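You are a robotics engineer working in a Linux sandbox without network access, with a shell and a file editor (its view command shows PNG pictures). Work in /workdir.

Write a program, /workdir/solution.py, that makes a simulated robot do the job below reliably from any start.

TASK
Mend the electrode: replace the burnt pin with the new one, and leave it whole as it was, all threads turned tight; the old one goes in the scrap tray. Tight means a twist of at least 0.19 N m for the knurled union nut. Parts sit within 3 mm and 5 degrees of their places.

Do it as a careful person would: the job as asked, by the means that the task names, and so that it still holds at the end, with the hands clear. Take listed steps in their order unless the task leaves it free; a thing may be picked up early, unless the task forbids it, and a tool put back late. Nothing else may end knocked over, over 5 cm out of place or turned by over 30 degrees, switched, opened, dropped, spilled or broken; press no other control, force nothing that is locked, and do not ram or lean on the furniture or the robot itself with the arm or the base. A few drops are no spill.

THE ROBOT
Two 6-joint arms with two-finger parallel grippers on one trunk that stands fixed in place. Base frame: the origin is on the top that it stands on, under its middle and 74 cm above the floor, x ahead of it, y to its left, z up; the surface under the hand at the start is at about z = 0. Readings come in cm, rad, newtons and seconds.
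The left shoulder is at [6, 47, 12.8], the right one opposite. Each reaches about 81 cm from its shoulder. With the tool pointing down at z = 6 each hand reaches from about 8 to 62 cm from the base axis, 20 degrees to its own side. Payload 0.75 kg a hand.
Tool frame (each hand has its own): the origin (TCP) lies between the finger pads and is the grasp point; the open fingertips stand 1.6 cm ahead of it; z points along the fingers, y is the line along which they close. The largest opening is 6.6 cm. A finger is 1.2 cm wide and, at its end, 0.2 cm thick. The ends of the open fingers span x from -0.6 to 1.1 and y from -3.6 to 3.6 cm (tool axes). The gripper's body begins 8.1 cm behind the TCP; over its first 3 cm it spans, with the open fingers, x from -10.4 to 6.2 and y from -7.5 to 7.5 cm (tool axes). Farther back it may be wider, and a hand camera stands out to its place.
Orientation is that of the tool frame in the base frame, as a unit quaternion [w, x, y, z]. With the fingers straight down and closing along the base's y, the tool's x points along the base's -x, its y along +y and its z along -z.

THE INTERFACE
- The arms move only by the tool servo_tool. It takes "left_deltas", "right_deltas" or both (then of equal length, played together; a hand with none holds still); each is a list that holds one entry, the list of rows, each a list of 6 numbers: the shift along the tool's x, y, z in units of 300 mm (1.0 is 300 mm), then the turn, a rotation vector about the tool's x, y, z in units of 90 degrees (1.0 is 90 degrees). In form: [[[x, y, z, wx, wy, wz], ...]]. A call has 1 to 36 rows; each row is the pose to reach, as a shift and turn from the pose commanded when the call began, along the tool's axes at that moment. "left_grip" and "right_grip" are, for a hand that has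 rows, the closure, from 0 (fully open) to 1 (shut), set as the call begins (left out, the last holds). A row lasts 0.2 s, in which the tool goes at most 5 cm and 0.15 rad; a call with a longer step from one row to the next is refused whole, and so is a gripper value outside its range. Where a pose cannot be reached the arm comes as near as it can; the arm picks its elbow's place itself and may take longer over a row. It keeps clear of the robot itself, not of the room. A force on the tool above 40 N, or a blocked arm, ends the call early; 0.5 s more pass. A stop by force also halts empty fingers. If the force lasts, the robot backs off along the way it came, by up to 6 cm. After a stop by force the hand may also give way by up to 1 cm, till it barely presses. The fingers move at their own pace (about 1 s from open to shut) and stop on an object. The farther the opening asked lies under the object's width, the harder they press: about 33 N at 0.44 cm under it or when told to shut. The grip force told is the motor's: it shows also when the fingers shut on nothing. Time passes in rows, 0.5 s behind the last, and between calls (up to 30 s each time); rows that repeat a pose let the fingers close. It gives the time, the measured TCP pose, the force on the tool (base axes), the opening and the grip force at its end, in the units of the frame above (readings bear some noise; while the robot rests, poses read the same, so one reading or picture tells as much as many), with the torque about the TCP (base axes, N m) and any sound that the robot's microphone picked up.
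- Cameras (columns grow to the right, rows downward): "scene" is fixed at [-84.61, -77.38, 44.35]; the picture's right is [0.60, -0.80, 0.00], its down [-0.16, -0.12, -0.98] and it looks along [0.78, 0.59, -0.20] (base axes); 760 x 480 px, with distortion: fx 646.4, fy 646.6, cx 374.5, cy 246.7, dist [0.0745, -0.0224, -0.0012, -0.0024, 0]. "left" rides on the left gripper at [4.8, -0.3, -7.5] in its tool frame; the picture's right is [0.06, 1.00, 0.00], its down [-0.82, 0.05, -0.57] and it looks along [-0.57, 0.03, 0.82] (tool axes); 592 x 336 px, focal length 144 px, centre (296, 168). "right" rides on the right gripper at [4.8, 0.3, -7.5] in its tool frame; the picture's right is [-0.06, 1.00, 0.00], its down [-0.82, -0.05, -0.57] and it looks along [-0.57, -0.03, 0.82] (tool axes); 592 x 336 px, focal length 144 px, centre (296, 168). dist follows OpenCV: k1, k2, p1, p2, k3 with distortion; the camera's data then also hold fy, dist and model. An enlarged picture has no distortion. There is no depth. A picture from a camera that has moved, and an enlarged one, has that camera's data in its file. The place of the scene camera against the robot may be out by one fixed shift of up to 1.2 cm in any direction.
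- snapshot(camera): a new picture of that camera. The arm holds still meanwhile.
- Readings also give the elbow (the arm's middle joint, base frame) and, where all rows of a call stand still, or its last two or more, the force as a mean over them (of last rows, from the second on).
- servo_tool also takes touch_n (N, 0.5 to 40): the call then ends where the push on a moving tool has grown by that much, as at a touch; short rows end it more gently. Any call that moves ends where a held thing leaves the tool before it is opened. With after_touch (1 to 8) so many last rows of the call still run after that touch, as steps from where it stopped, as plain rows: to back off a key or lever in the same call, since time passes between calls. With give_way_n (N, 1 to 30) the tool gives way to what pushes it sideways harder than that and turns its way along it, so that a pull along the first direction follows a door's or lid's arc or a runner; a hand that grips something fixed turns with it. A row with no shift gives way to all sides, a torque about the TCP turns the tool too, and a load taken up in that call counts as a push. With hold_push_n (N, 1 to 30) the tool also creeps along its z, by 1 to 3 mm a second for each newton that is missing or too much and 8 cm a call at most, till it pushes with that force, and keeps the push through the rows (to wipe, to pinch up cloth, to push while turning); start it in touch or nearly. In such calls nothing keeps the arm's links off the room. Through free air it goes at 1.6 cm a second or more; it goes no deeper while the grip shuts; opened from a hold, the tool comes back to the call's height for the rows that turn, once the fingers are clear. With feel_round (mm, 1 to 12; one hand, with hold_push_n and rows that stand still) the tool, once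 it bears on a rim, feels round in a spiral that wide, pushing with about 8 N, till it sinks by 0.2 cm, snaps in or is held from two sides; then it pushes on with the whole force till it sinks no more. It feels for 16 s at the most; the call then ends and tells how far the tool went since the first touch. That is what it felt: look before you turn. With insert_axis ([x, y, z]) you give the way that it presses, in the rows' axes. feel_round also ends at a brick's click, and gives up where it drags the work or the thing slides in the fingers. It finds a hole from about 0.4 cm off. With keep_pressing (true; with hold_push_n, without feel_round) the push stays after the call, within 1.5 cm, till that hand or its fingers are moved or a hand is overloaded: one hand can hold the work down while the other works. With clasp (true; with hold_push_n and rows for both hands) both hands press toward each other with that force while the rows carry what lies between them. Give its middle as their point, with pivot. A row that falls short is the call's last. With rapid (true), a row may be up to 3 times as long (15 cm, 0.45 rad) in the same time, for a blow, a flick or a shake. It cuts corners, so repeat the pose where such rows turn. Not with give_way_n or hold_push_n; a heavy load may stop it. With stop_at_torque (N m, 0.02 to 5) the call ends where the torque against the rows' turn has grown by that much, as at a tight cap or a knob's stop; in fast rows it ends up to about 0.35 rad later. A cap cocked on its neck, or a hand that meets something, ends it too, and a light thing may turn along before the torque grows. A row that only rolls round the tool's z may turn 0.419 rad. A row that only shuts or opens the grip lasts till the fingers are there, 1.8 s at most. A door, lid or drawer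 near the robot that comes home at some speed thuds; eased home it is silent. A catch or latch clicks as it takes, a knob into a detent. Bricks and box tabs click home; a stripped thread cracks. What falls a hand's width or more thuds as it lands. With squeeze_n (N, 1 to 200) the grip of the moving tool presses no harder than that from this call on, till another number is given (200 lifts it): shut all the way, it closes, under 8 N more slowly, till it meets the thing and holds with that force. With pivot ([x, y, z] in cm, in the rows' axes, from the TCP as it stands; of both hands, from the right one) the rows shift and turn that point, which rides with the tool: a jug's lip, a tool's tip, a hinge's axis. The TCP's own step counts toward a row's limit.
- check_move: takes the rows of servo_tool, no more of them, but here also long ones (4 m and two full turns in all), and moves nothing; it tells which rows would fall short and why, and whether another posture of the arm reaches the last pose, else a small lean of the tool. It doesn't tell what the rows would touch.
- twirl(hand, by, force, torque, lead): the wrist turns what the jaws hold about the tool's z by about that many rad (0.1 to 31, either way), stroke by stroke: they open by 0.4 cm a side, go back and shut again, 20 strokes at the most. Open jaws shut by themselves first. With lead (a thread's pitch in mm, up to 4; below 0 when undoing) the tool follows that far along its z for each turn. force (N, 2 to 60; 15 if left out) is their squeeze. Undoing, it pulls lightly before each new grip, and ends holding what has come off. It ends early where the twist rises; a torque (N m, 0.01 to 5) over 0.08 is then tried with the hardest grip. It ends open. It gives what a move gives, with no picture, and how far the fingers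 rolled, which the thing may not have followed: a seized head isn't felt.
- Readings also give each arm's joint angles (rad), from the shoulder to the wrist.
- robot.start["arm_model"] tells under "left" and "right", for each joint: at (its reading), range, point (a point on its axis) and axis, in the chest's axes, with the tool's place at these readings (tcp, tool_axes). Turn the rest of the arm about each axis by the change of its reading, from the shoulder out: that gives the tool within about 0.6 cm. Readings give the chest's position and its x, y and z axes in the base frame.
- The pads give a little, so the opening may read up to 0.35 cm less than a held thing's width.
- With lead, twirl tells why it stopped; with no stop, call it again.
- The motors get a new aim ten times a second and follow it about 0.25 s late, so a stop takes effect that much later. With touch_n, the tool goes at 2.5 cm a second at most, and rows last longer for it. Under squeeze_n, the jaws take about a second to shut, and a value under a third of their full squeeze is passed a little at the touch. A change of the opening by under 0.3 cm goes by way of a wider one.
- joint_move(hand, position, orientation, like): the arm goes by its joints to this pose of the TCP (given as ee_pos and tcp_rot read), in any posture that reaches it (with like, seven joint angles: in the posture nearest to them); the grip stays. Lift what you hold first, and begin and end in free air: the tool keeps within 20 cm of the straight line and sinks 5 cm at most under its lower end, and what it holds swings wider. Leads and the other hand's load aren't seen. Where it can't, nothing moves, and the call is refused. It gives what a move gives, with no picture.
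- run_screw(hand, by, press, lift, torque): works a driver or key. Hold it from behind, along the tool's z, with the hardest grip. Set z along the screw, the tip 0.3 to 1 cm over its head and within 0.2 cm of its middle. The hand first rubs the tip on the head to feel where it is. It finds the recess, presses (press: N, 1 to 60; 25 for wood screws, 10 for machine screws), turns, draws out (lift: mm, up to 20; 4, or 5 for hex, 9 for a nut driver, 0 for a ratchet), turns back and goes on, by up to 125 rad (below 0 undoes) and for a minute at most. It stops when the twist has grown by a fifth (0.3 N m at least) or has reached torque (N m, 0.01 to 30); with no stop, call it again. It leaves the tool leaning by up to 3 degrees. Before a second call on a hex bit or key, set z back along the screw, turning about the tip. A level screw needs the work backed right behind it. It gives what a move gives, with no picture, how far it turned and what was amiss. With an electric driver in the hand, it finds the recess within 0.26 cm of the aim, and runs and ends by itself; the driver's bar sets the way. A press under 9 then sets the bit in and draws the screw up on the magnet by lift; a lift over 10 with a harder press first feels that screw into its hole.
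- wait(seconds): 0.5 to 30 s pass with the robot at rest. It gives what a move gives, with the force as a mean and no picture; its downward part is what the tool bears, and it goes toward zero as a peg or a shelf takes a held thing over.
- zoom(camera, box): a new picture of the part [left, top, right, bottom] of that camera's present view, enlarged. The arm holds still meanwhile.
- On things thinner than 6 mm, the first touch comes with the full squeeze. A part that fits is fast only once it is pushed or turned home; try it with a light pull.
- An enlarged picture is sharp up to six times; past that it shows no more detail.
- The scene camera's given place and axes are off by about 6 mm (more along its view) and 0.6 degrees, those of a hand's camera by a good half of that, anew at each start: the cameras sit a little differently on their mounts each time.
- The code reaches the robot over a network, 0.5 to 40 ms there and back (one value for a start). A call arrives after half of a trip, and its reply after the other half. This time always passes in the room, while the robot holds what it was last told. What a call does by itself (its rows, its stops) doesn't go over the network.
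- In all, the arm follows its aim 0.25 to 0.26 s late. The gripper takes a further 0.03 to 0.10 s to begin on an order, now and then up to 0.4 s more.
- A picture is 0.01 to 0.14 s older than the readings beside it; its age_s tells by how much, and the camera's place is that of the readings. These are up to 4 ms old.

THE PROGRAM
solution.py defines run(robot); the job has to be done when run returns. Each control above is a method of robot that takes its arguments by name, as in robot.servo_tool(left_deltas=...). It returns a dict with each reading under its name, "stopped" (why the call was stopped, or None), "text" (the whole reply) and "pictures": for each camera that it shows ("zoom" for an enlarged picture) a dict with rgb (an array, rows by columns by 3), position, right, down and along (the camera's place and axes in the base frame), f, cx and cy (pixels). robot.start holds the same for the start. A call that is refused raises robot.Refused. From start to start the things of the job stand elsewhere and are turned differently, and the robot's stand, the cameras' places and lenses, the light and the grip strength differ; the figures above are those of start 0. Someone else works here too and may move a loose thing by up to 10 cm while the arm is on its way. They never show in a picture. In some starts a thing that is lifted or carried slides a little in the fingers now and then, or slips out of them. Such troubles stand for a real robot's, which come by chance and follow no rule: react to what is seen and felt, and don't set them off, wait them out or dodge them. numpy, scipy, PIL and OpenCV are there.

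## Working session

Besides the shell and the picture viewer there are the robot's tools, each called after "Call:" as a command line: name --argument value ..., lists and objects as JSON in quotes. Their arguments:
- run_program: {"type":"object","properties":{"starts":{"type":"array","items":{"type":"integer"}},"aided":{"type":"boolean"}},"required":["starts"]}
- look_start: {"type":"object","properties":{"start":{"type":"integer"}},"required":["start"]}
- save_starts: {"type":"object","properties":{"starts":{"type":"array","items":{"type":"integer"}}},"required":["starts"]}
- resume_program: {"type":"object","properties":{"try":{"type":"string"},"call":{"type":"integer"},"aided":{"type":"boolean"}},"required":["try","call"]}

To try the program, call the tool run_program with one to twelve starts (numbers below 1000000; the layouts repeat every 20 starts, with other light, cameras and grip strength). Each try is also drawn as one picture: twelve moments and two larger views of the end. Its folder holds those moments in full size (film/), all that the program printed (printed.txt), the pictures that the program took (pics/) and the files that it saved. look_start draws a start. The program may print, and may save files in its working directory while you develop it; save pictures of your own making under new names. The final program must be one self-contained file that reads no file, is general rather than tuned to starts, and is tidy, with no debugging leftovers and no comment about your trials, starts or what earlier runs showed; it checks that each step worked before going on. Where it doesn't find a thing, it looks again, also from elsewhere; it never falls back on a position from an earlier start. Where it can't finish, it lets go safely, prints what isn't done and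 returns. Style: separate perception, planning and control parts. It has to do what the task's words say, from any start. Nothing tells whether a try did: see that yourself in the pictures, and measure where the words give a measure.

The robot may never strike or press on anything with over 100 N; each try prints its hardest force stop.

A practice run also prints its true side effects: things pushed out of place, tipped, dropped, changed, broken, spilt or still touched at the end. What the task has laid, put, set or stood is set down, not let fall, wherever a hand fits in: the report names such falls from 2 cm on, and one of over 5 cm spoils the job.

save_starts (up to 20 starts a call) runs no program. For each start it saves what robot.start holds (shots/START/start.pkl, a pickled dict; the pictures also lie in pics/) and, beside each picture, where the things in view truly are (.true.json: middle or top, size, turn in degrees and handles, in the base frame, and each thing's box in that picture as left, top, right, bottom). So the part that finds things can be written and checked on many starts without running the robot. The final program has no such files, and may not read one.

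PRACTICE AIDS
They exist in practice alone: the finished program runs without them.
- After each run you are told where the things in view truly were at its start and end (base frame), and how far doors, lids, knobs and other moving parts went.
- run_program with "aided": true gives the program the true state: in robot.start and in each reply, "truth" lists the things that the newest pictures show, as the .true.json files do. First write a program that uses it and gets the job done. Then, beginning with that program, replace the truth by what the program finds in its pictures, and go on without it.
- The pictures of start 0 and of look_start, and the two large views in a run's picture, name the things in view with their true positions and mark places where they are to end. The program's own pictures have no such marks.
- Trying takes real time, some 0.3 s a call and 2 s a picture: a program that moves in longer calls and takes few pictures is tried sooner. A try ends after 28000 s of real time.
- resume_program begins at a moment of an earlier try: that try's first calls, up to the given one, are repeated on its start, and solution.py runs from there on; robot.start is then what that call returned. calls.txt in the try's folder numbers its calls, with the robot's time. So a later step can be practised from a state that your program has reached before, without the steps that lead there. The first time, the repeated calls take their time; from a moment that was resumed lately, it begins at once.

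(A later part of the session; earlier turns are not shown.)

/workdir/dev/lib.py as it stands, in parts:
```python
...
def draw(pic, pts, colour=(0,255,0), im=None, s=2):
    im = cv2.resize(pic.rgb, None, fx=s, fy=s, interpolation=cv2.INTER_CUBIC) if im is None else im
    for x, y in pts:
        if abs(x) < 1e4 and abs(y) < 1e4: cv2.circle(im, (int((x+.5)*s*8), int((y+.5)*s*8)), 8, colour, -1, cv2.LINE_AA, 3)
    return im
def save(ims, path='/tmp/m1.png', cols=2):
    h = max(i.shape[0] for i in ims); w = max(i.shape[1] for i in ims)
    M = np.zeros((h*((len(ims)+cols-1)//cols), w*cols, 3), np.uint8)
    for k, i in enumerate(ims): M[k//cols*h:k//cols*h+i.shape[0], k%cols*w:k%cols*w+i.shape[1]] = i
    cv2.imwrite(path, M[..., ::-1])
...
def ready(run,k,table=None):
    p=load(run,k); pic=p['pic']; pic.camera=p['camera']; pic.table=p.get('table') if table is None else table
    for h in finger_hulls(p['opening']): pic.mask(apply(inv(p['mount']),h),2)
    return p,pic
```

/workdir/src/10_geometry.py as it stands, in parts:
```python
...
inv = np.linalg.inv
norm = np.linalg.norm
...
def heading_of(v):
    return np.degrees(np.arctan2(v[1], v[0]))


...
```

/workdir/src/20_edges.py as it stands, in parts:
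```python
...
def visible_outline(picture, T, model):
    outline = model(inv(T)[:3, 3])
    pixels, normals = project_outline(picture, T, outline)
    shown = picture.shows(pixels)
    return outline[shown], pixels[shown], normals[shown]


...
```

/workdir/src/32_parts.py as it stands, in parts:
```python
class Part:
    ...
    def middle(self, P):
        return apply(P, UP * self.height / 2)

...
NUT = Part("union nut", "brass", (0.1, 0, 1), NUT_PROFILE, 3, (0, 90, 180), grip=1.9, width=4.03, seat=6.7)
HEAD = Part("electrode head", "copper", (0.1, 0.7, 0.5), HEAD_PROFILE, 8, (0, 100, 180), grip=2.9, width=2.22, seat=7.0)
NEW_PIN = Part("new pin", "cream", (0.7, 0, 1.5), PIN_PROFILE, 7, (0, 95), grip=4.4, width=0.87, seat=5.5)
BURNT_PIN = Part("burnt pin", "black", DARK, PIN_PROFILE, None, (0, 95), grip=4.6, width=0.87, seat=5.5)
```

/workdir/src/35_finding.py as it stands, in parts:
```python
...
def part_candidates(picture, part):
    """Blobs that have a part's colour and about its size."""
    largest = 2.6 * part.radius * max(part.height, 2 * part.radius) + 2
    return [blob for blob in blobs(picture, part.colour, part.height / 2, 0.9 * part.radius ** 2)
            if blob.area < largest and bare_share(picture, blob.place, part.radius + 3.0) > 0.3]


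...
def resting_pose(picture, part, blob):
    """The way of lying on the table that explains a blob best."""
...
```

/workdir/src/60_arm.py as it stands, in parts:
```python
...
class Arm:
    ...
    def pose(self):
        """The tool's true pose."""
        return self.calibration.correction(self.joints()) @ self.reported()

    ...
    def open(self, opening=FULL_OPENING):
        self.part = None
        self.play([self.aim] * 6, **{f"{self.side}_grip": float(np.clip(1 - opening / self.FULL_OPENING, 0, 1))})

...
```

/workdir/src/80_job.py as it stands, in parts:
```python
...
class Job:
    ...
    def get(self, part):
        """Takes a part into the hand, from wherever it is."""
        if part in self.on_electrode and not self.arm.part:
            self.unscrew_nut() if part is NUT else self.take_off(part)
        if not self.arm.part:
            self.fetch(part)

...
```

```bash
cd /workdir && cat src/70_eye.py src/80_job.py src/90_run.py
```

```text
# --------------------------------------------------------------------------------------------------
# Perception: looking through the hand's camera
# --------------------------------------------------------------------------------------------------

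class Eye:
    """Takes pictures from where the arm stands, and keeps the calibration and the map up to date."""

    def __init__(self, arm):
        self.arm, self.link, self.calibration = arm, arm.link, arm.calibration
        self.lens = self.link.readings["pictures"][arm.side]
        self.table = None
        self.map = TableMap()

    def picture(self, target=None, width=None, with_load=False):
        """A wide picture, or an enlarged one that shows so many centimetres round a point."""
        arm, lens = self.arm, self.lens
        if target is None:
            data = self.link.call("snapshot", camera=arm.side)["pictures"][arm.side]
        else:
            x, y, depth = apply(inv(arm.pose() @ self.calibration.mount()), target)
            size, scale = np.array(lens["rgb"].shape[1::-1]), lens["f"] / max(depth, 1.0)
            part = size * np.clip(width * scale / size[1], 1 / 6, 1)
            corner = np.clip(np.array([x, y]) * scale + (lens["cx"], lens["cy"]) - part / 2, 0, size - part)
            box = np.round(np.r_[corner, corner + part]).astype(int).tolist()
            data = self.link.call("zoom", camera=arm.side, box=box)["pictures"]["zoom"]
        picture = Picture(data)
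        self.calibration.mounts.append(inv(arm.reported()) @ picture.reported)
        picture.camera = self.calibration.camera(arm.joints(), picture.reported)
        for hull in finger_hulls(arm.opening()):
            picture.mask(apply(inv(self.calibration.mount()), hull), 3)
        if arm.part and not with_load:
            picture.mask(apply(inv(self.calibration.mount()) @ arm.held, arm.part.hull()), 3)
        if self.table is None and target is None:
            self.table = table_tones(picture)
        picture.table = self.table
        keep(arm, data, picture)
        return picture

    def overview(self):
        picture = self.picture()
        self.map.add(picture)
        return picture

    def sight_fingers(self):
        """Refines the camera's seat by the open fingertips."""
        picture = self.picture(apply(self.arm.pose(), (0, 0, 1.2)), 6.4)
        picture.masked[:] = 0
        outline = finger_outline(self.arm.opening())
        expected = inv(self.calibration.mount())
        T = slide_outline(picture, expected, lambda eye: outline, 44, [pose(UP * z) for z in (-0.5, 0, 0.5)])
        T = pose(apply(T, UP) - expected[:3, 2], expected[:3, :3])
        fit = fit_outline(picture, T, lambda eye: outline, [0.5] * 3 + [0.004] * 3, expected=expected)
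        debug("fingers", fit.share, untwist(inv(expected) @ fit.T))
        if fit.share > 0.8:
            fit.information[3:], fit.information[:, 3:] = 0, 0
            self.calibration.add_sight(fit)
        return fit.share > 0.8

    def sight_welder(self, model, search=False):
        """Refines the calibration by the welder's edges. A search allows for its place to be only guessed."""
        picture = self.picture((0, 0, 3), 22 if search else 16)
        T = expected = inv(picture.camera) @ self.calibration.welder()
        if search:
            variants = [twist((0, 0, z, 0, 0, turn)) for z in (-1, 0, 1) for turn in np.linspace(-0.35, 0.35, 15)]
            T = slide_outline(picture, T, model, 60, variants)
        else:
            T = slide_outline(picture, T, model, 20)
        tilts = np.linspace(-0.15, 0.15, 5) if search else (-0.05, 0, 0.05)
        fit = max((fit_outline(picture, T @ twist((0, 0, 0, a, b, 0)), model, [2.0] * 3 + [0.1] * 3)
                   for a in tilts for b in tilts), key=lambda fit: fit.count)
        debug("welder", fit.share, fit.count, untwist(inv(expected) @ fit.T) * [1, 1, 1, 57.3, 57.3, 57.3])
        if fit.share > 0.7 and fit.count > 80:
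            self.calibration.add_sight(fit, self.arm.joints(), picture.reported)
        return fit.share > 0.7 and fit.count > 80

    def sight_part(self, part, near, within):
        """The part as it rests on the table within some distance of a place, or None."""
        picture = self.picture(np.r_[near[:2], part.height / 2], 2 * within + 7)
        found = [resting_pose(picture, part, blob) for blob in part_candidates(picture, part)
                 if norm((blob.place - near)[:2]) < within + 1]
        best = max(found, key=lambda sighting: sighting.merit, default=None)
        debug("sight", part.name, best and (best.pose[:3, 3], best.tilt, round(best.merit, 2)))
        return best if best and best.merit > 0.55 else None

    def follow_part(self, part, P):
        return followed_pose(self.picture(part.middle(P), 9), part, P)

    def sight_held(self):
        """Follows the held part's slide in the fingers."""
        arm, part = self.arm, self.arm.part
        picture = self.picture(apply(arm.pose() @ arm.held, UP * part.height * 0.6), 5.8, with_load=True)
        arm.held = shifted(arm.held, slide_in_fingers(picture, part, inv(self.calibration.mount()), arm.held))

    def sight_seated(self, part):
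        """The height of a part's foot on the electrode, or None if it does not show there."""
        return height_on_axis(self.picture(UP * (part.seat + part.height), 8), part)


# --------------------------------------------------------------------------------------------------
# Control: the job
# --------------------------------------------------------------------------------------------------

AXIS = np.zeros(3)
PITCH = 0.15              # of the union nut's thread
THREAD_START = 7.35       # height of the nut's foot where its thread takes
THREAD_DEGREES = 1440     # from there to its seat
STROKE = (-145, 35)       # the hand's turns against the arm's heading between which it works the nut
SNUG = 0.2                # twist reading (N m) that stands out from the wrist's own friction
TIGHT, TIGHT_AT_SLIP = 0.45, 0.33  # twist readings: the 0.19 N m asked for, that friction, and a margin

# Heights of a part's foot on its way into the electrode; the first is clear of it, the last is where it rests.
WAYS_IN = {NEW_PIN: (8.4, 6.8, NEW_PIN.seat), HEAD: (11.9, 10.5, 9.3, 8.0, HEAD.seat),
           NUT: (11.6, 10.2, 9.1, 8.1, THREAD_START + 0.1)}


class Job:
    def __init__(self, robot):
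        self.link = Link(robot)
        self.arm, self.idle_arm = Arm(self.link, "right"), Arm(self.link, "left")
        self.eye = Eye(self.arm)
        self.plan = Planner(self.arm.calibration, self.eye.map)
        self.on_electrode = {part: part.seat for part in (NUT, HEAD, BURNT_PIN)}  # with the heights of their feet
        self.places, self.tray = {}, None

    # Getting about

    def go(self, T):
        """Goes to a pose by way of a height that clears the electrode."""
        now = self.arm.pose()
        if norm((T - now)[:2, 3]) > 2.5:
            if now[2, 3] < CARRY_HEIGHT - 1.5:
                self.arm.travel(self.plan.within_reach(pose(np.r_[now[:2, 3], CARRY_HEIGHT], now[:3, :3])))
            if T[2, 3] < CARRY_HEIGHT - 1.5:
                self.arm.travel(self.plan.within_reach(pose(np.r_[T[:2, 3], CARRY_HEIGHT], T[:3, :3])))
        self.arm.travel(T)

    def heading(self):
        return self.plan.azimuth(AXIS)

    # Finding the welder

    def park_idle_arm(self):
        shoulder = self.idle_arm.kinematics.shoulder
        self.idle_arm.travel(hand_down((shoulder[0] + 20, shoulder[1] - 4, SAFE_HEIGHT + 1), -10))

    def find_welder(self):
        calibration = self.arm.calibration
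        for x, y, heading in ((17, -10, 0), (26, -12, 0), (14, -22, 60), (14, -4, -30)):
            calibration.start_from(AXIS, 0)
            self.arm.travel(self.plan.within_reach(hand_down((x, y, SAFE_HEIGHT), heading)))
            if not calibration.sights:
                self.eye.sight_fingers()
            for place, _ in welder_candidates(self.eye.picture())[:2]:
                calibration.start_from(AXIS, 0)
                self.arm.travel(self.plan.hover(place, SAFE_HEIGHT, back=4))
                for closer, turn in welder_candidates(self.eye.picture()):
                    if norm((closer - place)[:2]) < 9:
                        calibration.start_from(closer, turn)
                        if self.eye.sight_welder(assembled_outline, search=True):
                            return
                        break
        raise Trouble("the welder was not found")

    def calibrate(self):
        """Looks at the welder from several sides, and at the table round it."""
        sights = 0
        for height, turn, back in ((23, 0, 2), (21, -75, -1), (15, -60, 0), (17, 50, 0), (15, 0, -1), (14, -15, 0)):
            self.arm.travel(self.plan.hover(AXIS, height, turn, back))
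            sights += self.eye.sight_welder(assembled_outline)
            if all(sight[0] is not None for sight in self.arm.calibration.sights):
                self.eye.sight_fingers()
            if height > 16:
                found = tray_place(self.eye.overview())
                self.tray = found[0] if found else self.tray
        if sights < 3:
            raise Trouble("the welder does not look as it should")

    # Taking parts off the electrode

    def draw_out(self, rises):
        """Lifts the held part straight up, a little at a time, so that nothing jams."""
        start, part = self.arm.pose(), self.arm.part
        for rise in rises:
            goal = shifted(start, rise * UP)
            for _ in range(3):
                miss = self.arm.glide(goal)
                if miss[2] < -0.9:
                    self.arm.glide(start)
                    self.arm.open()
                    raise Trouble(f"the {part.name} does not come free")
                self.arm.learn_sag(goal, 0.5)
                if norm(miss[:2]) < 0.08 + 0.04 * rise:
                    break
        del self.on_electrode[part]

    def take_off(self, part):
        """Lifts a loose part off the electrode, if the fingers find it there."""
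        level = self.on_electrode[part]
        T = tool_over(UP * (level + part.grip), self.heading())
        self.go(shifted(T, 4.5 * UP))
        self.arm.open(part.width + 2.6)
        self.arm.settle(shifted(T, 2 * UP), 0.2)
        self.arm.settle(T)
        if self.arm.grasp(part, pose(UP * level)):
            self.draw_out((0.8, 1.6, 2.5, 3.4, 5.0) if part is HEAD else (1.0, 2.4, 4.0))
        else:
            del self.on_electrode[part]

    def nut_grip(self, level, turn):
        return tool_over(UP * (level + NUT.grip), self.heading() + turn)

    def grasp_nut(self, level, turn):
        self.arm.settle(self.nut_grip(level, turn), 0.15)
        return self.arm.grasp(NUT, pose(UP * level))

    def turn_nut(self, levels, turns):
        """Glides round the electrode's axis, from the first level and turn to the second."""
        count = int(np.ceil(abs(turns[1] - turns[0]) / 6))
        self.arm.glide_through([self.nut_grip(level, turn) for level, turn in
                                np.linspace(*zip(levels, turns), count + 1)[1:]])

    def unscrew_nut(self):
        """Undoes the nut half a turn at a time, pulling lightly, until it follows the pull."""
        level, (first, last) = self.on_electrode[NUT], STROKE
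        self.go(shifted(self.nut_grip(level, first), 6 * UP))
        self.arm.open()
        self.arm.settle(shifted(self.nut_grip(level, first), 2.5 * UP), 0.25)
        for _ in range(16):
            if not self.grasp_nut(level, first):
                del self.on_electrode[NUT]
                return
            start = self.arm.pose()[2, 3] - NUT.grip
            self.turn_nut((start, start + 0.5), STROKE)
            if self.arm.pose()[2, 3] - NUT.grip > start + 0.3:
                self.draw_out((1.2, 2.6, 5.0))
                return
            self.arm.glide(self.nut_grip(start + PITCH / 2, last))
            self.arm.open()
            self.arm.roll(first - last)
            level = self.on_electrode[NUT] = min(level + PITCH / 2, THREAD_START)
        raise Trouble("the union nut does not come off")

    # Setting parts down on the table

    def free_spot(self):
        """Finds a roomy place, and makes sure of it from close by."""
        for turn, back in ((0, 6), (-70, 0), (70, 0)):
            self.go(self.plan.hover(AXIS - back * direction(self.heading()), 24, turn))
            self.eye.overview()
            for _ in range(3):
                spot = self.plan.spot()
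                debug("spot", spot)
                if spot is None:
                    break
                self.go(self.plan.hover(spot, CARRY_HEIGHT + 1, back=4))
                self.eye.overview()
                if self.eye.map.room[self.eye.map.index(spot)] > 2.8:
                    return spot
        raise Trouble("there is no room on the table")

    def lower_onto(self, T):
        """Glides down to a pose, and on till the held part bears on something."""
        for depth in (0.35, 0.8, 1.3):
            if self.arm.glide(shifted(T, -depth * UP))[2] > 0.2:
                return
        raise Trouble(f"the {self.arm.part.name} found nothing to stand on")

    def set_down(self):
        part, spot = self.arm.part, self.free_spot()
        self.go(tool_holding(self.arm.held, spot + 3 * UP, self.plan.azimuth(spot)))
        self.eye.sight_held()
        T = tool_holding(self.arm.held, spot, self.plan.azimuth(spot))
        if bare_share(self.eye.picture(), spot, 2.6) < 0.85:
            raise Trouble("the place on the table is no longer free")
        self.arm.settle(shifted(T, 1.2 * UP), 0.25)
        self.lower_onto(T)
        T[2, 3] = self.arm.pose()[2, 3]
        self.arm.glide(T)
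        self.arm.open()
        self.places[part] = spot
        self.arm.glide(shifted(T, (part.height - part.grip + 2.8) * UP), 0.5)
        if self.eye.follow_part(part, pose(spot)) is None:
            raise Trouble(f"the {part.name} does not stand where it was put")

    # Finding and fetching loose parts

    def search(self, part):
        """Looks for a part on the table: first where it was, then from place after place."""
        heading = self.heading()
        round_welder = [(along * direction(heading) + across * direction(heading + 90), turn)
                        for along, across, turn in ((-6, 0, 0), (-16, 0, 0), (-8, 3, 70), (-8, 0, -70), (6, 0, 0))]
        views = [(self.places[part], 0)] if part in self.places else []
        for place, turn in views + round_welder:
            self.go(self.plan.hover(place, 24, turn))
            candidates = part_candidates(self.eye.overview(), part)
            for blob in sorted(candidates, key=lambda blob: -blob.area)[:3]:
                if self.plan.approachable(blob.place) and not on_welder(blob.place):
                    self.go(self.plan.hover(blob.place, CARRY_HEIGHT + 1, back=1))
                    sighting = self.eye.sight_part(part, blob.place, 2.5)
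                    if sighting:
                        self.places[part] = part.middle(sighting.pose)
                        return sighting
        raise Trouble(f"the {part.name} was not found")

    def pick_up(self, part, P, T, above):
        """Takes a resting part with the tool at T, looking again at each stage of the way down."""
        self.go(self.plan.within_reach(shifted(T, (above + 2) * UP)))
        self.arm.open()
        for rise, tolerance in ((above, 0.25), (0.0, 0.12)):
            self.arm.settle(shifted(T, rise * UP), tolerance)
            now = self.eye.follow_part(part, P)
            if now is None:
                raise Trouble(f"the {part.name} is no longer where it was")
            shift = (part.middle(now) - part.middle(P)) * (1, 1, 0)
            T, P = shifted(T, shift), shifted(P, shift)
        if norm((T - self.arm.pose())[:2, 3]) > 0.2:
            self.arm.settle(T)
        if not self.arm.grasp(part, P):
            raise Trouble(f"the fingers did not get the {part.name}")
        self.arm.glide(shifted(T, 1.5 * UP), 0.5)

    def fetch(self, part):
        sighting = self.search(part)
        if sighting.tilt != 0:
            raise Trouble(f"the {part.name} lies on its side")
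        P = pose(sighting.pose[:3, 3] * (1, 1, 0))
        T = self.plan.upright_grasps(P[:3, 3] + UP * part.grip, Arm.FULL_OPENING)[0]
        self.pick_up(part, P, T, part.height - part.grip + FINGER_LENGTH + 1.2)

    def get(self, part):
        """Takes a part into the hand, from wherever it is."""
        if part in self.on_electrode and not self.arm.part:
            self.unscrew_nut() if part is NUT else self.take_off(part)
        if not self.arm.part:
            self.fetch(part)

    # The scrap tray

    def find_tray(self):
        """Goes to where the camera sees all of the scrap tray, and notes its middle."""
        heading = self.heading()
        places = [along * direction(heading) + across * direction(heading + 90)
                  for along, across in ((12, 0), (8, 14), (8, -14), (-14, 0))]
        for place in places if self.tray is None else [self.tray] + places:
            for _ in range(3):
                self.go(self.plan.view(place, 33))
                found = tray_place(self.eye.overview())
                debug("tray", place, found)
                if not found:
                    break
                place, whole = found
                if whole:
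                    self.tray = place
                    return
        raise Trouble("the scrap tray was not found")

    def lay_in_tray(self):
        self.find_tray()
        T = self.plan.tray_pose(self.arm.held, self.tray)
        self.arm.travel(self.plan.within_reach(shifted(T, 9 * UP)))
        self.eye.sight_held()
        T = self.plan.tray_pose(self.arm.held, self.tray)
        self.arm.travel(shifted(T, 4 * UP))
        self.arm.settle(shifted(T, 1.4 * UP), 0.3)
        if colour_share(self.eye.picture(), "red", circle(4.0, 0.4, ANY, 60, self.tray)[:, :3]) < 0.9:
            self.arm.travel(shifted(T, 4 * UP))
            raise Trouble("the scrap tray is no longer where it was")
        self.arm.glide(shifted(T, -0.1 * UP))
        self.arm.open(3.0)
        self.places[BURNT_PIN] = self.tray
        self.arm.travel(shifted(T, 5 * UP))

    # Putting parts on the electrode

    def over_axis(self, height):
        return tool_holding(self.arm.held, UP * height, self.heading())

    def sink_to(self, height, press):
        """Lowers the held part's foot to a height, feeling round if it is held up. Tells whether it got there."""
        for radius in (0.0, 0.25, 0.5):
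            if radius:
                self.arm.feel_round(self.over_axis(max(self.arm.foot()[2] - 0.45, height - press)), radius)
            self.arm.glide(self.over_axis(height - press), 0.15)
            debug("  foot", self.arm.foot(), "for", height)
            if self.arm.foot()[2] < height + (0.6 if press == 0 else 1.3 if self.arm.part is NEW_PIN else 0.3):
                return True
        return False

    def insert(self):
        """Puts the held part on the electrode's axis, as far down as it goes without turning."""
        part = self.arm.part
        clear, *way, rest = WAYS_IN[part]
        self.go(self.over_axis(clear + 1.5))
        self.eye.sight_held()
        self.arm.settle(self.over_axis(clear), 0.08)
        tell(self.link, self.arm)
        sunk = all(self.sink_to(height, 0.0) for height in way) and self.sink_to(rest, 0.4)
        if not sunk and self.arm.foot()[2] > rest + 1.2:
            self.arm.glide(self.over_axis(clear + 1))
            raise Trouble(f"the {part.name} does not go into its place")
        self.on_electrode[part] = rest

    def let_go(self):
        """Eases the press, opens the fingers and lifts them clear."""
        T, part = self.arm.pose(), self.arm.part
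        self.arm.glide(T)
        self.arm.open(part.width + 2.6)
        self.arm.glide(shifted(T, 4.5 * UP), 0.5)

    def check_seat(self, part):
        """Looks whether a part sits as low on the electrode as it should."""
        self.arm.open()
        self.go(self.plan.hover(AXIS, 15, back=2.5))
        self.eye.sight_welder(assembled_outline if part is NUT else welder_outline)
        height = self.eye.sight_seated(part)
        if height is None:
            raise Trouble(f"the {part.name} does not show on the electrode")
        if height > part.seat + (0.6 if part is NEW_PIN else 0.28):
            self.on_electrode[part] = height
            raise Trouble(f"the {part.name} sits {height - part.seat:.1f} cm too high")

    def screw_on_nut(self):
        """Runs the held nut down its thread and tightens it. Returns the twist that was reached."""
        last, first = STROKE
        turn, turned, twists, slips = 0.0, 0.0, [0.0], 0
        while turned < THREAD_DEGREES + 1000:
            level = self.on_electrode[NUT] = max(THREAD_START - PITCH * turned / 360, NUT.seat)
            if not self.arm.part:
                self.arm.roll(first - turn)
                turn = first
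                if not self.grasp_nut(level, turn):
                    raise Trouble("the fingers did not get the union nut")
            step = min(1.5 if max(twists[-12:]) > SNUG else 45 if turned < THREAD_DEGREES - 200 else 10, turn - last)
            aim = level - (0.25 if turned < 720 else 0.05)
            self.turn_nut((aim, aim), (turn, turn - step))
            turn, turned, twist = turn - step, turned + step, self.arm.twist(3 if self.arm.twist() > SNUG else 1)
            twists.append(twist)
            slipped = norm(apply(self.arm.pose(), PAD_MIDDLE)[:2]) > 0.45 and twist > SNUG
            debug("screw", turned, "twist", twist, "lag", (self.arm.joints() - self.arm.aim)[5] * 1e3, apply(self.arm.pose(), PAD_MIDDLE), self.arm.opening())
            slips += slipped
            done = twist > TIGHT or (slips > 1 and twist > TIGHT_AT_SLIP)
            if done or slipped or turn <= last:
                self.arm.glide(self.arm.pose())
                self.arm.open()
            if done:
                self.arm.glide(shifted(self.arm.pose(), 5 * UP), 0.5)
                if turned < THREAD_DEGREES - 400:
                    raise Trouble("the union nut binds before it is down")
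                return twist
        self.arm.open()
        raise Trouble("the union nut does not take its thread")

    # The steps

    def put_aside(self, part):
        self.get(part)
        self.set_down()

    def scrap_burnt_pin(self):
        self.get(BURNT_PIN)
        self.lay_in_tray()
        self.find_tray()
        picture = self.eye.picture(self.tray, 20)
        debug("contents", tray_contents(picture))
        if tray_contents(picture) < 1.5:
            raise Trouble("the burnt pin does not show in the scrap tray")

    def fit(self, part):
        self.get(part)
        self.insert()
        self.let_go()
        self.check_seat(part)

    def fasten_nut(self):
        self.get(NUT)
        self.insert()
        twist = self.screw_on_nut()
        self.check_seat(NUT)
        print(f"The union nut is tight: the wrist read {twist:.2f} N m.")

    def attempt(self, step, *arguments):
        """Does a step, beginning it anew from what is then found if something goes wrong. Tells whether it worked."""
        trouble = None
        for _ in range(5):
            try:
                if isinstance(trouble, Dropped) or self.arm.part in self.on_electrode:
                    self.arm.open()
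                step(*arguments)
                return True
            except Trouble as caught:
                trouble = caught
                print(f"Trouble: {trouble}.")
                debug("TROUBLE", trouble, self.link.readings['time'])
                if isinstance(trouble, Dropped):
                    self.note_drop(trouble.part, trouble.place)
        return False

    def note_drop(self, part, place):
        self.places[part] = place
        if norm(place[:2]) < 2.5:
            self.on_electrode.setdefault(part, THREAD_START if part is NUT else part.seat)
        else:
            self.on_electrode.pop(part, None)

    def withdraw(self):
        """Sets down what the hand still holds, and takes the hand well clear."""
        if self.arm.part:
            self.set_down()
        self.go(self.plan.within_reach(pose(np.r_[self.arm.pose()[:2, 3], SAFE_HEIGHT], self.arm.pose()[:3, :3])))


def run(robot):
    job = Job(robot)
    steps = [("parking the idle arm", job.park_idle_arm), ("finding the welder", job.find_welder),
             ("measuring the welder's place", job.calibrate), ("taking off the union nut", job.put_aside, NUT),
             ("taking off the head", job.put_aside, HEAD), ("scrapping the burnt pin", job.scrap_burnt_pin),
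             ("fitting the new pin", job.fit, NEW_PIN), ("fitting the head", job.fit, HEAD),
             ("tightening the union nut", job.fasten_nut)]
    while steps and job.attempt(*steps[0][1:]):
        checkpoint(job.link, job, steps[0][0])
        steps.pop(0)
    if not job.attempt(job.withdraw):
        steps.append(("taking the hand clear",))
    print("Not done: " + ", ".join(name for name, *_ in steps) + "." if steps else "The electrode is mended.")
```

```bash
cd /workdir && cat dev/dbg.py dev/lib.py dev/sub.py dev/pick.py dev/sheet.py dev/y1.py; ls runs/
```

```text
import pickle
np.set_printoptions(precision=2, suppress=True, linewidth=200)
_out = open('out.txt', 'w')
_pics = []
def debug(*a):
    print(*[round(float(x), 3) if isinstance(x, (float, np.floating)) else x for x in a], file=_out, flush=True)
def keep(arm, data, picture):
    _pics.append(dict(data=data, side=arm.side, camera=picture.camera, tool=arm.pose(), opening=arm.opening(), mount=arm.calibration.mount(), joints=arm.joints(), table=picture.table, part=arm.part and arm.part.name, held=arm.held,
                      truth=arm.link.readings.get('truth'), bench=arm.calibration.bench(), call=_n[0]))
    debug('  pic', len(_pics) - 1, 'call', _n[0])
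    pickle.dump(_pics[-1], open('p%03d.pkl' % (len(_pics) - 1), 'wb')); _pics[-1] = None
_n = [0]
_call = Link.call
def _logged(self, name, **k):
    r = _call(self, name, **k); _n[0] += 1
    std = ('time', 'left_', 'right_', 'chest ', 'right joints', 'left joints')
    extra = [l for l in r['text'].split('\n') if not l.startswith(std)]
    if name not in ('zoom', 'snapshot') and (extra or r['stopped']):
        debug('   [%d %s]' % (_n[0], name), r['stopped'], '|', ' / '.join(extra)[:600])
    return r
Link.call = _logged
def truth(link, name):
    for t in link.readings.get('truth') or []:
        if t['name'] == name and 'centre' in t: return t
def state(a, tag=''):
    T = a.pose(); debug(tag, 't', a.link.readings['time'], 'p', T[:3, 3], 'z', T[:3, 2] * 57.3, 'roll', a.joints()[5], 'F', a.reading('wrist_force'), a.reading('torque'), 'w', a.opening(), a.reading('finger_force'))
_TN={'union nut':'knurled union nut'}
def tell(link, arm):
    t = arm.part and truth(link, _TN.get(arm.part.name, arm.part.name))
    if t:
        c = np.array(t['centre']) - np.round(arm.calibration.bench()[:3, 3] * (1, 1, 0) / 5 - (0.6, 0, 0)) * 5 - (3, 0, 0)
        debug('   truth', t['centre'], 'tilt', t['tilt'], 'true-believed', c - arm.part.middle(arm.pose() @ arm.held))
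import io
class _P(pickle.Pickler):
    def persistent_id(self, o):
        if isinstance(o, type) and globals().get(o.__name__) is o and o.__module__ == Link.__module__: return o.__name__
        if o is _robot[0]: return '@robot'
        for n in ('NUT','HEAD','NEW_PIN','BURNT_PIN'):
            if o is globals()[n]: return n
        if callable(o) and getattr(o, '__module__', None) == Link.__module__ and hasattr(o, '__code__'): return o.__name__
    def reducer_override(self, o):
        if type(o).__module__ == Link.__module__ and not isinstance(o, type) and not callable(o): return (object.__new__, (type(o),), o.__dict__)
        return NotImplemented
class _U(pickle.Unpickler):
    def persistent_load(self, n): return _robot[0] if n == '@robot' else globals()[n]
_robot = [object()]
def checkpoint(link, obj, tag=''):
    _robot[0] = link.robot
    _P(open('ck%d.pkl' % _n[0], 'wb')).dump((_n[0], obj)); debug('CHECKPOINT', _n[0], tag)
def restore(robot, path):
    _robot[0] = robot
    _n[0], obj = _U(open('/workdir/runs/' + path + '.pkl', 'rb')).load()
    return obj
def scene_zoom(link, P, half=56):
    d=_scene[0]; q=np.array([d['right'],d['down'],d['along']])@(np.array(P)-d['position']); u=q[:2]/q[2]*d['f']+[d['cx'],d['cy']]
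    link.call('zoom',camera='scene',box=[int(u[0]-half),int(u[1]-half*.63),int(u[0]+half),int(u[1]+half*.63)])
_scene = [None]
import glob, pickle, sys
for _f in sorted(glob.glob('/workdir/src/*.py')): exec(compile(open(_f).read(), _f, 'exec'))
np.set_printoptions(precision=3, suppress=True, linewidth=200)
def debug(*a): pass
def load(run, k):
    p = pickle.load(open('/workdir/runs/%s/p%03d.pkl' % (run, k), 'rb')); p['pic'] = Picture(p['data']); return p
def draw(pic, pts, colour=(0,255,0), im=None, s=2):
    im = cv2.resize(pic.rgb, None, fx=s, fy=s, interpolation=cv2.INTER_CUBIC) if im is None else im
    for x, y in pts:
        if abs(x) < 1e4 and abs(y) < 1e4: cv2.circle(im, (int((x+.5)*s*8), int((y+.5)*s*8)), 8, colour, -1, cv2.LINE_AA, 3)
    return im
def save(ims, path='/tmp/m1.png', cols=2):
    h = max(i.shape[0] for i in ims); w = max(i.shape[1] for i in ims)
    M = np.zeros((h*((len(ims)+cols-1)//cols), w*cols, 3), np.uint8)
    for k, i in enumerate(ims): M[k//cols*h:k//cols*h+i.shape[0], k%cols*w:k%cols*w+i.shape[1]] = i
    cv2.imwrite(path, M[..., ::-1])
def tr(p,n):
    for t in p['truth'] or []:
        if t['name']==n and 'centre' in t: return np.array(t['centre'])
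def ready(run,k,table=None):
    p=load(run,k); pic=p['pic']; pic.camera=p['camera']; pic.table=p.get('table') if table is None else table
    for h in finger_hulls(p['opening']): pic.mask(apply(inv(p['mount']),h),2)
    return p,pic
def sub(path, old, new):
    path='/workdir/src/'+path if not path.startswith('/') else path
    s=open(path).read(); assert s.count(old)==1,(path,old,s.count(old)); open(path,'w').write(s.replace(old,new))
def cut(path, a, b, new):
    path='/workdir/src/'+path if not path.startswith('/') else path
    s=open(path).read(); assert s.count(a)==1,(path,a,s.count(a)); i=s.index(a); j=s.index(b,i+1) if b else len(s); open(path,'w').write(s[:i]+new+s[j:])
# pick.py "regex following the pic line" n run...   -> montage of the first n such pictures of each run
exec(open('/workdir/dev/lib.py').read())
import re
def picks(run, pattern):
    t=open('/workdir/runs/%s/out.txt'%run).read()
    return [int(k) for k in re.findall(r'pic (\d+) call \d+\n(?:   rests.*\n)*(?:'+pattern+')',t)]
if __name__=='__main__':
    ims=[]
    for run in sys.argv[3:]:
        for k in picks(run,sys.argv[1])[:int(sys.argv[2])]:
            p,pic=ready(run,k); im=pic.rgb.copy(); cv2.putText(im,'%s %d'%(run,k),(2,14),0,.5,(255,255,0),1); ims.append(im)
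    save(ims,cols=3)
exec(open('/workdir/dev/lib.py').read())
run=sys.argv[1]; ks=eval(sys.argv[2]); cols=int(sys.argv[3]) if len(sys.argv)>3 else 4; s=float(sys.argv[4]) if len(sys.argv)>4 else .75
ims=[]
for k in ks:
    try: p=load(run,k)
    except FileNotFoundError: break
    im=cv2.resize(p['pic'].rgb,None,fx=s,fy=s,interpolation=cv2.INTER_AREA).copy(); cv2.putText(im,str(k),(2,14),0,.5,(255,255,0),1); ims.append(im)
save(ims,cols=cols)
def run(robot):
    job = Job(robot); arm, eye, plan = job.arm, job.eye, job.plan
    rng = np.random.default_rng(int(abs(robot.start['right_joint angles'][1]) * 1e6) + int(robot.start['pictures']['scene']['rgb'].sum()))
    for s in (job.park_idle_arm, job.find_welder, job.calibrate): s()
    names = {NUT: 'knurled union nut', HEAD: 'electrode head', BURNT_PIN: 'burnt pin', NEW_PIN: 'new pin'}
    for part in (NUT, HEAD, BURNT_PIN, NEW_PIN):
        try:
            job.get(part)
            r = rng.choice([2.5, 4, 6, 9, 11]); place = r * direction(rng.uniform(-150, 60))
            job.go(tool_over(place + 16.5 * UP, plan.azimuth(place) + rng.uniform(-60, 60), rng.uniform(0, 35)))
            debug('DROP', part.name, place)
            arm.open()
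        except Trouble as t:
            debug('TROUBLE', t); arm.open(); place = arm.pose()[:3, 3]
        job.link.call('wait', seconds=2)
        try:
            job.go(plan.hover(place, 24)); eye.overview()
            t = truth(job.link, names[part]); debug('SAMPLE wide', part.name, t and (t['centre'], t['tilt']))
            if t:
                c = np.array(t['centre']) - arm.calibration.bench()[:3, 3]
                job.go(plan.hover(c, 17, back=1)); eye.picture(np.r_[c[:2], part.height / 2], 12); debug('SAMPLE near', part.name, c, t['tilt'])
                job.go(plan.hover(c, 17, 60, back=1)); eye.picture(np.r_[c[:2], part.height / 2], 12); debug('SAMPLE near', part.name, c, t['tilt'])
                if norm(c[:2]) < 2 and c[2] > 6: break
        except Trouble as t:
            debug('TROUBLE', t)
002_start0
003_start10
004_start10
004_start17
005_start17
005_start3
006_start17
007_start17
008_start17
009_start17
010_start17
010_start3
011_start0
011_start12
011_start17
012_start20
012_start21
012_start22
012_start23
012_start24
012_start25
012_start26
012_start27
012_start28
012_start29
013_start30
013_start31
013_start32
013_start33
013_start34
013_start35
013_start36
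013_start37
013_start38
013_start39
014_start40
014_start54
014_start56
014_start57
015_start54
016_start54
017_start40
017_start56
017_start61
017_start62
017_start63
017_start67
017_start68
017_start70
018_start40
018_start56
018_start61
018_start62
018_start63
018_start67
019_start40
019_start56
019_start62
019_start63
020_start81
020_start82
020_start83
020_start84
020_start85
020_start86
020_start87
020_start88
020_start89
020_start90
021_start100
021_start91
021_start92
021_start93
021_start94
021_start95
021_start96
021_start97
021_start98
021_start99
022_start91
023_start101
023_start102
023_start103
023_start104
023_start106
023_start107
023_start108
023_start110
023_start112
023_start113
023_start117
023_start119
```

```bash
cd /workdir && for r in 020_start82 020_start86 020_start90 021_start91 021_start94 021_start95; do echo "== $r"; grep -n -E "TROUBLE|CHECKPOINT|^sight" runs/$r/out.txt | cut -c1-170 | head -24; done; ls runs/020_start82 | grep -v -E '^p[0-9]|^ck'; grep -h SAMPLE runs/023*/out.txt | grep near | awk 'NR%2==0' | cut -c1-90
```

```text
== 020_start82
1:CHECKPOINT 1 parking the idle arm
8:CHECKPOINT 7 finding the welder
24:CHECKPOINT 22 measuring the welder's place
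85:CHECKPOINT 99 taking off the union nut
114:CHECKPOINT 129 taking off the head
136:CHECKPOINT 153 scrapping the burnt pin
142:sight new pin (array([9.86, 1.24, 0.  ]), 0, np.float64(0.75))
175:CHECKPOINT 190 fitting the new pin
179:sight electrode head (array([ -8.27, -10.58,  -0.02]), 0, np.float64(0.94))
193:TROUBLE the electrode head slipped out of the fingers 436.6
197:sight electrode head (array([ -9.56, -11.78,   1.59]), 100, np.float64(0.97))
198:TROUBLE the electrode head lies on its side 442.8
202:sight electrode head (array([ -9.56, -11.78,   1.58]), 100, np.float64(0.97))
203:TROUBLE the electrode head lies on its side 446.0
207:sight electrode head (array([ -9.59, -11.79,   1.6 ]), 100, np.float64(0.97))
208:TROUBLE the electrode head lies on its side 449.2
212:sight electrode head (array([ -9.57, -11.8 ,   1.59]), 100, np.float64(0.97))
213:TROUBLE the electrode head lies on its side 452.4
== 020_start86
1:CHECKPOINT 1 parking the idle arm
8:CHECKPOINT 7 finding the welder
24:CHECKPOINT 22 measuring the welder's place
74:TROUBLE the union nut slipped out of the fingers 226.7
79:sight union nut (array([-7.42, -8.6 ,  0.01]), 0, np.float64(0.9))
105:CHECKPOINT 122 taking off the union nut
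130:CHECKPOINT 148 taking off the head
152:CHECKPOINT 172 scrapping the burnt pin
156:sight new pin (array([  8.65, -12.62,   0.02]), 0, np.float64(0.82))
186:CHECKPOINT 202 fitting the new pin
190:sight electrode head (array([ 9.42, -5.04, -0.01]), 0, np.float64(0.87))
202:TROUBLE the electrode head slipped out of the fingers 445.9
206:sight electrode head (array([ 9.64, -5.61, -0.01]), 0, np.float64(0.86))
240:CHECKPOINT 248 fitting the head
244:sight union nut (array([ -7.34, -11.54,   0.01]), 0, np.float64(0.91))
366:CHECKPOINT 386 tightening the union nut
== 020_start90
1:CHECKPOINT 1 parking the idle arm
8:CHECKPOINT 7 finding the welder
24:CHECKPOINT 22 measuring the welder's place
82:CHECKPOINT 96 taking off the union nut
110:CHECKPOINT 125 taking off the head
134:CHECKPOINT 151 scrapping the burnt pin
138:sight new pin (array([6.52, 7.57, 0.02]), 0, np.float64(0.8))
170:CHECKPOINT 183 fitting the new pin
174:sight electrode head (array([-9.49, -9.06, -0.01]), 0, np.float64(0.9))
209:CHECKPOINT 215 fitting the head
213:sight union nut (array([-9.39, -1.68,  0.  ]), 0, np.float64(0.88))
225:TROUBLE the union nut slipped out of the fingers 481.2
229:sight union nut (array([-7.95, -1.78, -0.  ]), 0, np.float64(0.89))
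350:CHECKPOINT 364 tightening the union nut
== 021_start91
1:CHECKPOINT 1 parking the idle arm
8:CHECKPOINT 7 finding the welder
24:CHECKPOINT 22 measuring the welder's place
79:TROUBLE the union nut slipped out of the fingers 239.3
81:TROUBLE something is in the hand's way 254.1
83:TROUBLE something is in the hand's way 260.3
99:TROUBLE the union nut slipped out of the fingers 307.5
106:TROUBLE the union nut was not found 329.3
== 021_start94
1:CHECKPOINT 1 parking the idle arm
8:CHECKPOINT 7 finding the welder
24:CHECKPOINT 22 measuring the welder's place
72:TROUBLE the union nut slipped out of the fingers 224.6
76:sight union nut (array([11.04,  5.66,  1.96]), 180, np.float64(0.89))
77:TROUBLE the union nut lies on its side 231.8
81:sight union nut (array([11.02,  5.65,  1.96]), 180, np.float64(0.91))
82:TROUBLE the union nut lies on its side 235.0
86:sight union nut (array([11.03,  5.64,  1.96]), 180, np.float64(0.94))
87:TROUBLE the union nut lies on its side 238.2
91:sight union nut (array([11.06,  5.65,  1.96]), 180, np.float64(0.95))
92:TROUBLE the union nut lies on its side 241.3
== 021_start95
1:CHECKPOINT 1 parking the idle arm
8:CHECKPOINT 7 finding the welder
24:CHECKPOINT 22 measuring the welder's place
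76:CHECKPOINT 90 taking off the union nut
103:CHECKPOINT 119 taking off the head
126:CHECKPOINT 145 scrapping the burnt pin
130:sight new pin (array([ 9.85, -5.84,  0.01]), 0, np.float64(0.82))
158:CHECKPOINT 174 fitting the new pin
162:sight electrode head (array([ 9.6 ,  6.14, -0.01]), 0, np.float64(0.95))
174:TROUBLE the electrode head slipped out of the fingers 387.3
178:sight electrode head (array([13.96,  4.32,  2.71]), 180, np.float64(0.96))
179:TROUBLE the electrode head lies on its side 393.6
183:sight electrode head (array([13.94,  4.33,  2.71]), 180, np.float64(0.97))
184:TROUBLE the electrode head lies on its side 396.8
188:sight electrode head (array([13.94,  4.32,  2.71]), 180, np.float64(0.96))
189:TROUBLE the electrode head lies on its side 400.0
193:sight electrode head (array([13.94,  4.32,  2.7 ]), 180, np.float64(0.95))
194:TROUBLE the electrode head lies on its side 403.2
calls.txt
film
film.png
out.txt
pics
printed.txt
solution.py
SAMPLE near electrode head [8.09 6.99 1.46] 100
SAMPLE near burnt pin [ -2.81 -10.51   0.86] 95
SAMPLE near new pin [ -1.01 -11.31   0.86] 95
SAMPLE near union nut [  4.86 -11.7    1.1 ] 180
SAMPLE near electrode head [15.06 -5.2   1.5 ] 180
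SAMPLE near burnt pin [ -3.14 -11.6    1.1 ] 86
SAMPLE near new pin [-5.34 -8.8   0.8 ] 95
SAMPLE near electrode head [ -7.12 -11.76   1.42] 100
SAMPLE near burnt pin [-0.52 14.34  0.82] 95
SAMPLE near new pin [11.58  4.04  0.82] 95
SAMPLE near union nut [-0.39 -0.54  9.25] 10
SAMPLE near union nut [8.37 2.74 1.31] 180
SAMPLE near electrode head [ 6.77 -4.16  1.61] 100
SAMPLE near burnt pin [5.97 3.44 1.01] 95
SAMPLE near new pin [ 5.27 -2.66  1.61] 79
SAMPLE near union nut [-5.71 -4.97  2.35] 90
SAMPLE near electrode head [ 9.19 13.63  1.55] 100
SAMPLE near burnt pin [12.09 -3.27  0.95] 95
SAMPLE near union nut [-10.03 -20.57   1.04] 180
SAMPLE near electrode head [15.07  9.33  1.34] 100
SAMPLE near electrode head [11.95  1.44  1.56] 36
SAMPLE near burnt pin [  4.55 -14.36   0.76] 95
SAMPLE near new pin [10.45 -8.16  0.76] 95
SAMPLE near electrode head [ 13.85 -37.94   1.54] 100
SAMPLE near burnt pin [  5.25 -14.34   0.94] 95
SAMPLE near new pin [8.05 3.76 0.94] 95
SAMPLE near union nut [18.94  3.87  1.12] 180
SAMPLE near electrode head [-9.36 -6.23  1.42] 100
SAMPLE near burnt pin [6.24 7.87 0.82] 95
SAMPLE near new pin [11.04  7.97  0.82] 95
SAMPLE near union nut [ 7.42 -8.25  1.1 ] 180
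SAMPLE near electrode head [15.12 -5.65  1.4 ] 100
SAMPLE near burnt pin [ 20.42 -19.05   0.8 ] 95
SAMPLE near new pin [13.72 -1.05  0.8 ] 95
SAMPLE near union nut [11.2   9.46  0.94] 0
SAMPLE near electrode head [ 6.2  -0.94  1.44] 36
SAMPLE near burnt pin [ 0.8  -9.54  0.64] 95
SAMPLE near new pin [12.2   4.86  0.64] 95
```

```bash
cd /workdir && cat > dev/u1.py <<'EOF'
exec(open('/workdir/dev/lib.py').read())
import re, os
PARTS={'union nut':NUT,'electrode head':HEAD,'burnt pin':BURNT_PIN,'new pin':NEW_PIN}
TN={'union nut':'knurled union nut'}
def samples(kind='near'):
    for run in sorted(os.listdir('/workdir/runs')):
        if not run.startswith('023'): continue
        t=open('/workdir/runs/%s/out.txt'%run).read()
        for k,name in re.findall(r'pic (\d+) call \d+\nSAMPLE %s (union nut|electrode head|burnt pin|new pin)'%kind,t):
            yield run,int(k),name
def truth_of(p,name):
    for t in p['truth'] or []:
        if t['name']==TN.get(name,name) and 'centre' in t: return t
if __name__=='__main__':
    want=sys.argv[1]; ims=[]; log=[]
    def debug(*a): log.append(a)
    for run,k,name in samples():
        if name!=want: continue
        p,pic=ready(run,k); t=truth_of(p,name); part=PARTS[name]
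        if not t: continue
        c=np.array(t['centre'])-p['bench'][:3,3]; log.clear()
        found=[resting_pose(pic,part,b) for b in part_candidates(pic,part) if norm((b.place-c)[:2])<3.5]
        best=max(found,key=lambda s:s.merit,default=None)
        im=pic.rgb.copy()
        if best:
            print(run,k,'true',t['tilt'],t.get('yaw',t.get('turn')),'| got',best.tilt,round(heading_of(best.pose[:3,2])),'d',(part.middle(best.pose)-c).round(2),[l[1] for l in log if 'rests' in l[0]])
            o,px,_=visible_outline(pic,inv(pic.camera)@best.pose,part.outline); im=draw(pic,px,s=1)
        else: print(run,k,'true',t['tilt'],'NONE',c.round(1))
        im=im[:,128:464].copy(); cv2.putText(im,'%s %d'%(run[-3:],k),(2,14),0,.5,(255,255,0),1); ims.append(im)
    save(ims,cols=6)
EOF
python3 dev/u1.py 'union nut'; cp /tmp/m1.png /tmp/m2.png; python3 dev/u1.py 'electrode head'
```

```text
023_start102 14 true 180 157.0 | got 180 -70 d [ 1.12 -0.9  -0.1 ] [[(0, 0.85), (90, 0.47), (180, 0.94)]]
023_start102 15 true 180 157.0 | got 180 -144 d [ 1.14 -0.93 -0.11] [[(0, 0.88), (90, 0.44), (180, 0.92)]]
023_start104 14 true 10 NONE [-0.4 -0.5  9.3]
023_start104 15 true 10 NONE [-0.4 -0.5  9.3]
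023_start106 14 true 180 13.0 | got 180 36 d [-0.55  0.25 -0.34] [[(0, 0.8), (90, 0.46), (180, 0.91)]]
023_start106 15 true 180 13.0 | got 180 155 d [-0.52  0.21 -0.33] [[(0, 0.78), (90, 0.46), (180, 0.94)]]
023_start107 14 true 90 -98.0 | got 90 -7 d [-0.83  0.81 -0.24] [[(0, 0.36), (90, 0.86), (180, 0.36)]]
023_start107 15 true 90 -98.0 | got 90 -5 d [-0.88  0.86 -0.25] [[(0, 0.4), (90, 0.72), (180, 0.47)]]
023_start108 14 true 180 149.0 | got 180 -115 d [ 0.57 -0.06 -0.05] [[(0, 0.79), (90, 0.48), (180, 0.95)]]
023_start108 15 true 180 149.0 | got 180 -103 d [ 0.52 -0.09 -0.05] [[(0, 0.79), (90, 0.48), (180, 0.94)]]
023_start113 14 true 180 132.0 | got 180 88 d [ 0.36 -0.87 -0.13] [[(0, 0.82), (90, 0.47), (180, 0.95)]]
023_start113 15 true 180 132.0 | got 180 151 d [ 0.33 -0.85 -0.14] [[(0, 0.85), (90, 0.43), (180, 0.93)]]
023_start117 14 true 180 18.0 | got 180 -150 d [ 0.25  0.37 -0.11] [[(0, 0.84), (90, 0.47), (180, 0.91)]]
023_start117 15 true 180 18.0 | got 180 -132 d [ 0.22  0.37 -0.05] [[(0, 0.75), (90, 0.48), (180, 0.9)]]
023_start119 14 true 0 -12.0 | got 0 -102 d [-0.24  0.16 -0.  ] [[(0, 0.89), (90, 0.49), (180, 0.82)]]
023_start119 15 true 0 -12.0 | got 0 92 d [-0.26  0.2   0.02] [[(0, 0.86), (90, 0.51), (180, 0.8)]]
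023_start101 15 true 100 -143.0 | got 100 133 d [ 1.78  0.02 -0.33] [[(0, 0.52), (100, 0.93), (180, 0.57)]]
023_start101 16 true 100 -143.0 | got 100 133 d [ 1.74  0.05 -0.34] [[(0, 0.57), (100, 0.92), (180, 0.55)]]
023_start102 17 true 180 -17.0 | got 180 -136 d [ 1.3  -1.42 -0.14] [[(0, 0.6), (100, 0.58), (180, 0.91)]]
023_start102 18 true 180 -17.0 | got 180 -119 d [ 1.36 -1.46 -0.15] [[(0, 0.57), (100, 0.57), (180, 0.9)]]
023_start103 15 true 100 144.0 | got 100 61 d [ 0.43  0.33 -0.26] [[(0, 0.56), (100, 0.91), (180, 0.55)]]
023_start103 16 true 100 144.0 | got 100 60 d [ 0.38  0.3  -0.24] [[(0, 0.49), (100, 0.92), (180, 0.57)]]
023_start106 17 true 100 49.0 | got 100 167 d [-0.53  0.28 -0.36] [[(0, 0.51), (100, 0.9), (180, 0.53)]]
023_start106 18 true 100 49.0 | got 100 165 d [-0.6   0.25 -0.34] [[(0, 0.5), (100, 0.88), (180, 0.55)]]
023_start107 17 true 100 97.0 | got 100 -20 d [-1.    0.75 -0.34] [[(0, 0.52), (100, 0.97), (180, 0.52)]]
023_start107 18 true 100 97.0 | got 100 -20 d [-1.    0.69 -0.29] [[(0, 0.49), (100, 0.89), (180, 0.5)]]
023_start108 17 true 100 -124.0 | got 100 118 d [ 0.87 -0.42 -0.16] [[(0, 0.52), (100, 0.91), (180, 0.54)]]
023_start108 18 true 100 -124.0 | got 100 118 d [ 0.82 -0.42 -0.18] [[(0, 0.53), (100, 0.9), (180, 0.53)]]
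023_start110 15 true 36 -160.0 | got 100 76 d [ 0.15 -0.34  0.01] [[(0, 0.56), (100, 0.65), (180, 0.56)]]
023_start110 16 true 36 -160.0 | got 100 84 d [ 0.08 -0.37  0.04] [[(0, 0.56), (100, 0.66), (180, 0.54)]]
023_start112 15 true 100 176.0 | got 100 94 d [ 0.48  1.33 -0.28] [[(0, 0.51), (100, 0.94), (180, 0.55)]]
023_start112 16 true 100 176.0 | got 100 94 d [ 0.4   1.38 -0.23] [[(0, 0.55), (100, 0.86), (180, 0.54)]]
023_start113 17 true 100 143.0 | got 100 59 d [ 0.14 -0.04 -0.31] [[(0, 0.5), (100, 0.93), (180, 0.53)]]
023_start113 18 true 100 143.0 | got 100 59 d [ 0.08 -0.11 -0.29] [[(0, 0.52), (100, 0.94), (180, 0.57)]]
023_start117 17 true 100 47.0 | got 100 -51 d [ 0.19  0.41 -0.12] [[(0, 0.46), (100, 0.89), (180, 0.55)]]
023_start117 18 true 100 47.0 | got 100 -51 d [ 0.17  0.46 -0.05] [[(0, 0.53), (100, 0.89), (180, 0.51)]]
023_start119 17 true 36 -76.0 | got 100 142 d [-0.11  0.17 -0.12] [[(0, 0.54), (100, 0.56), (180, 0.55)]]
023_start119 18 true 36 -76.0 | got 100 143 d [-0.11  0.    0.19] [[(0, 0.49), (100, 0.61), (180, 0.57)]]
```

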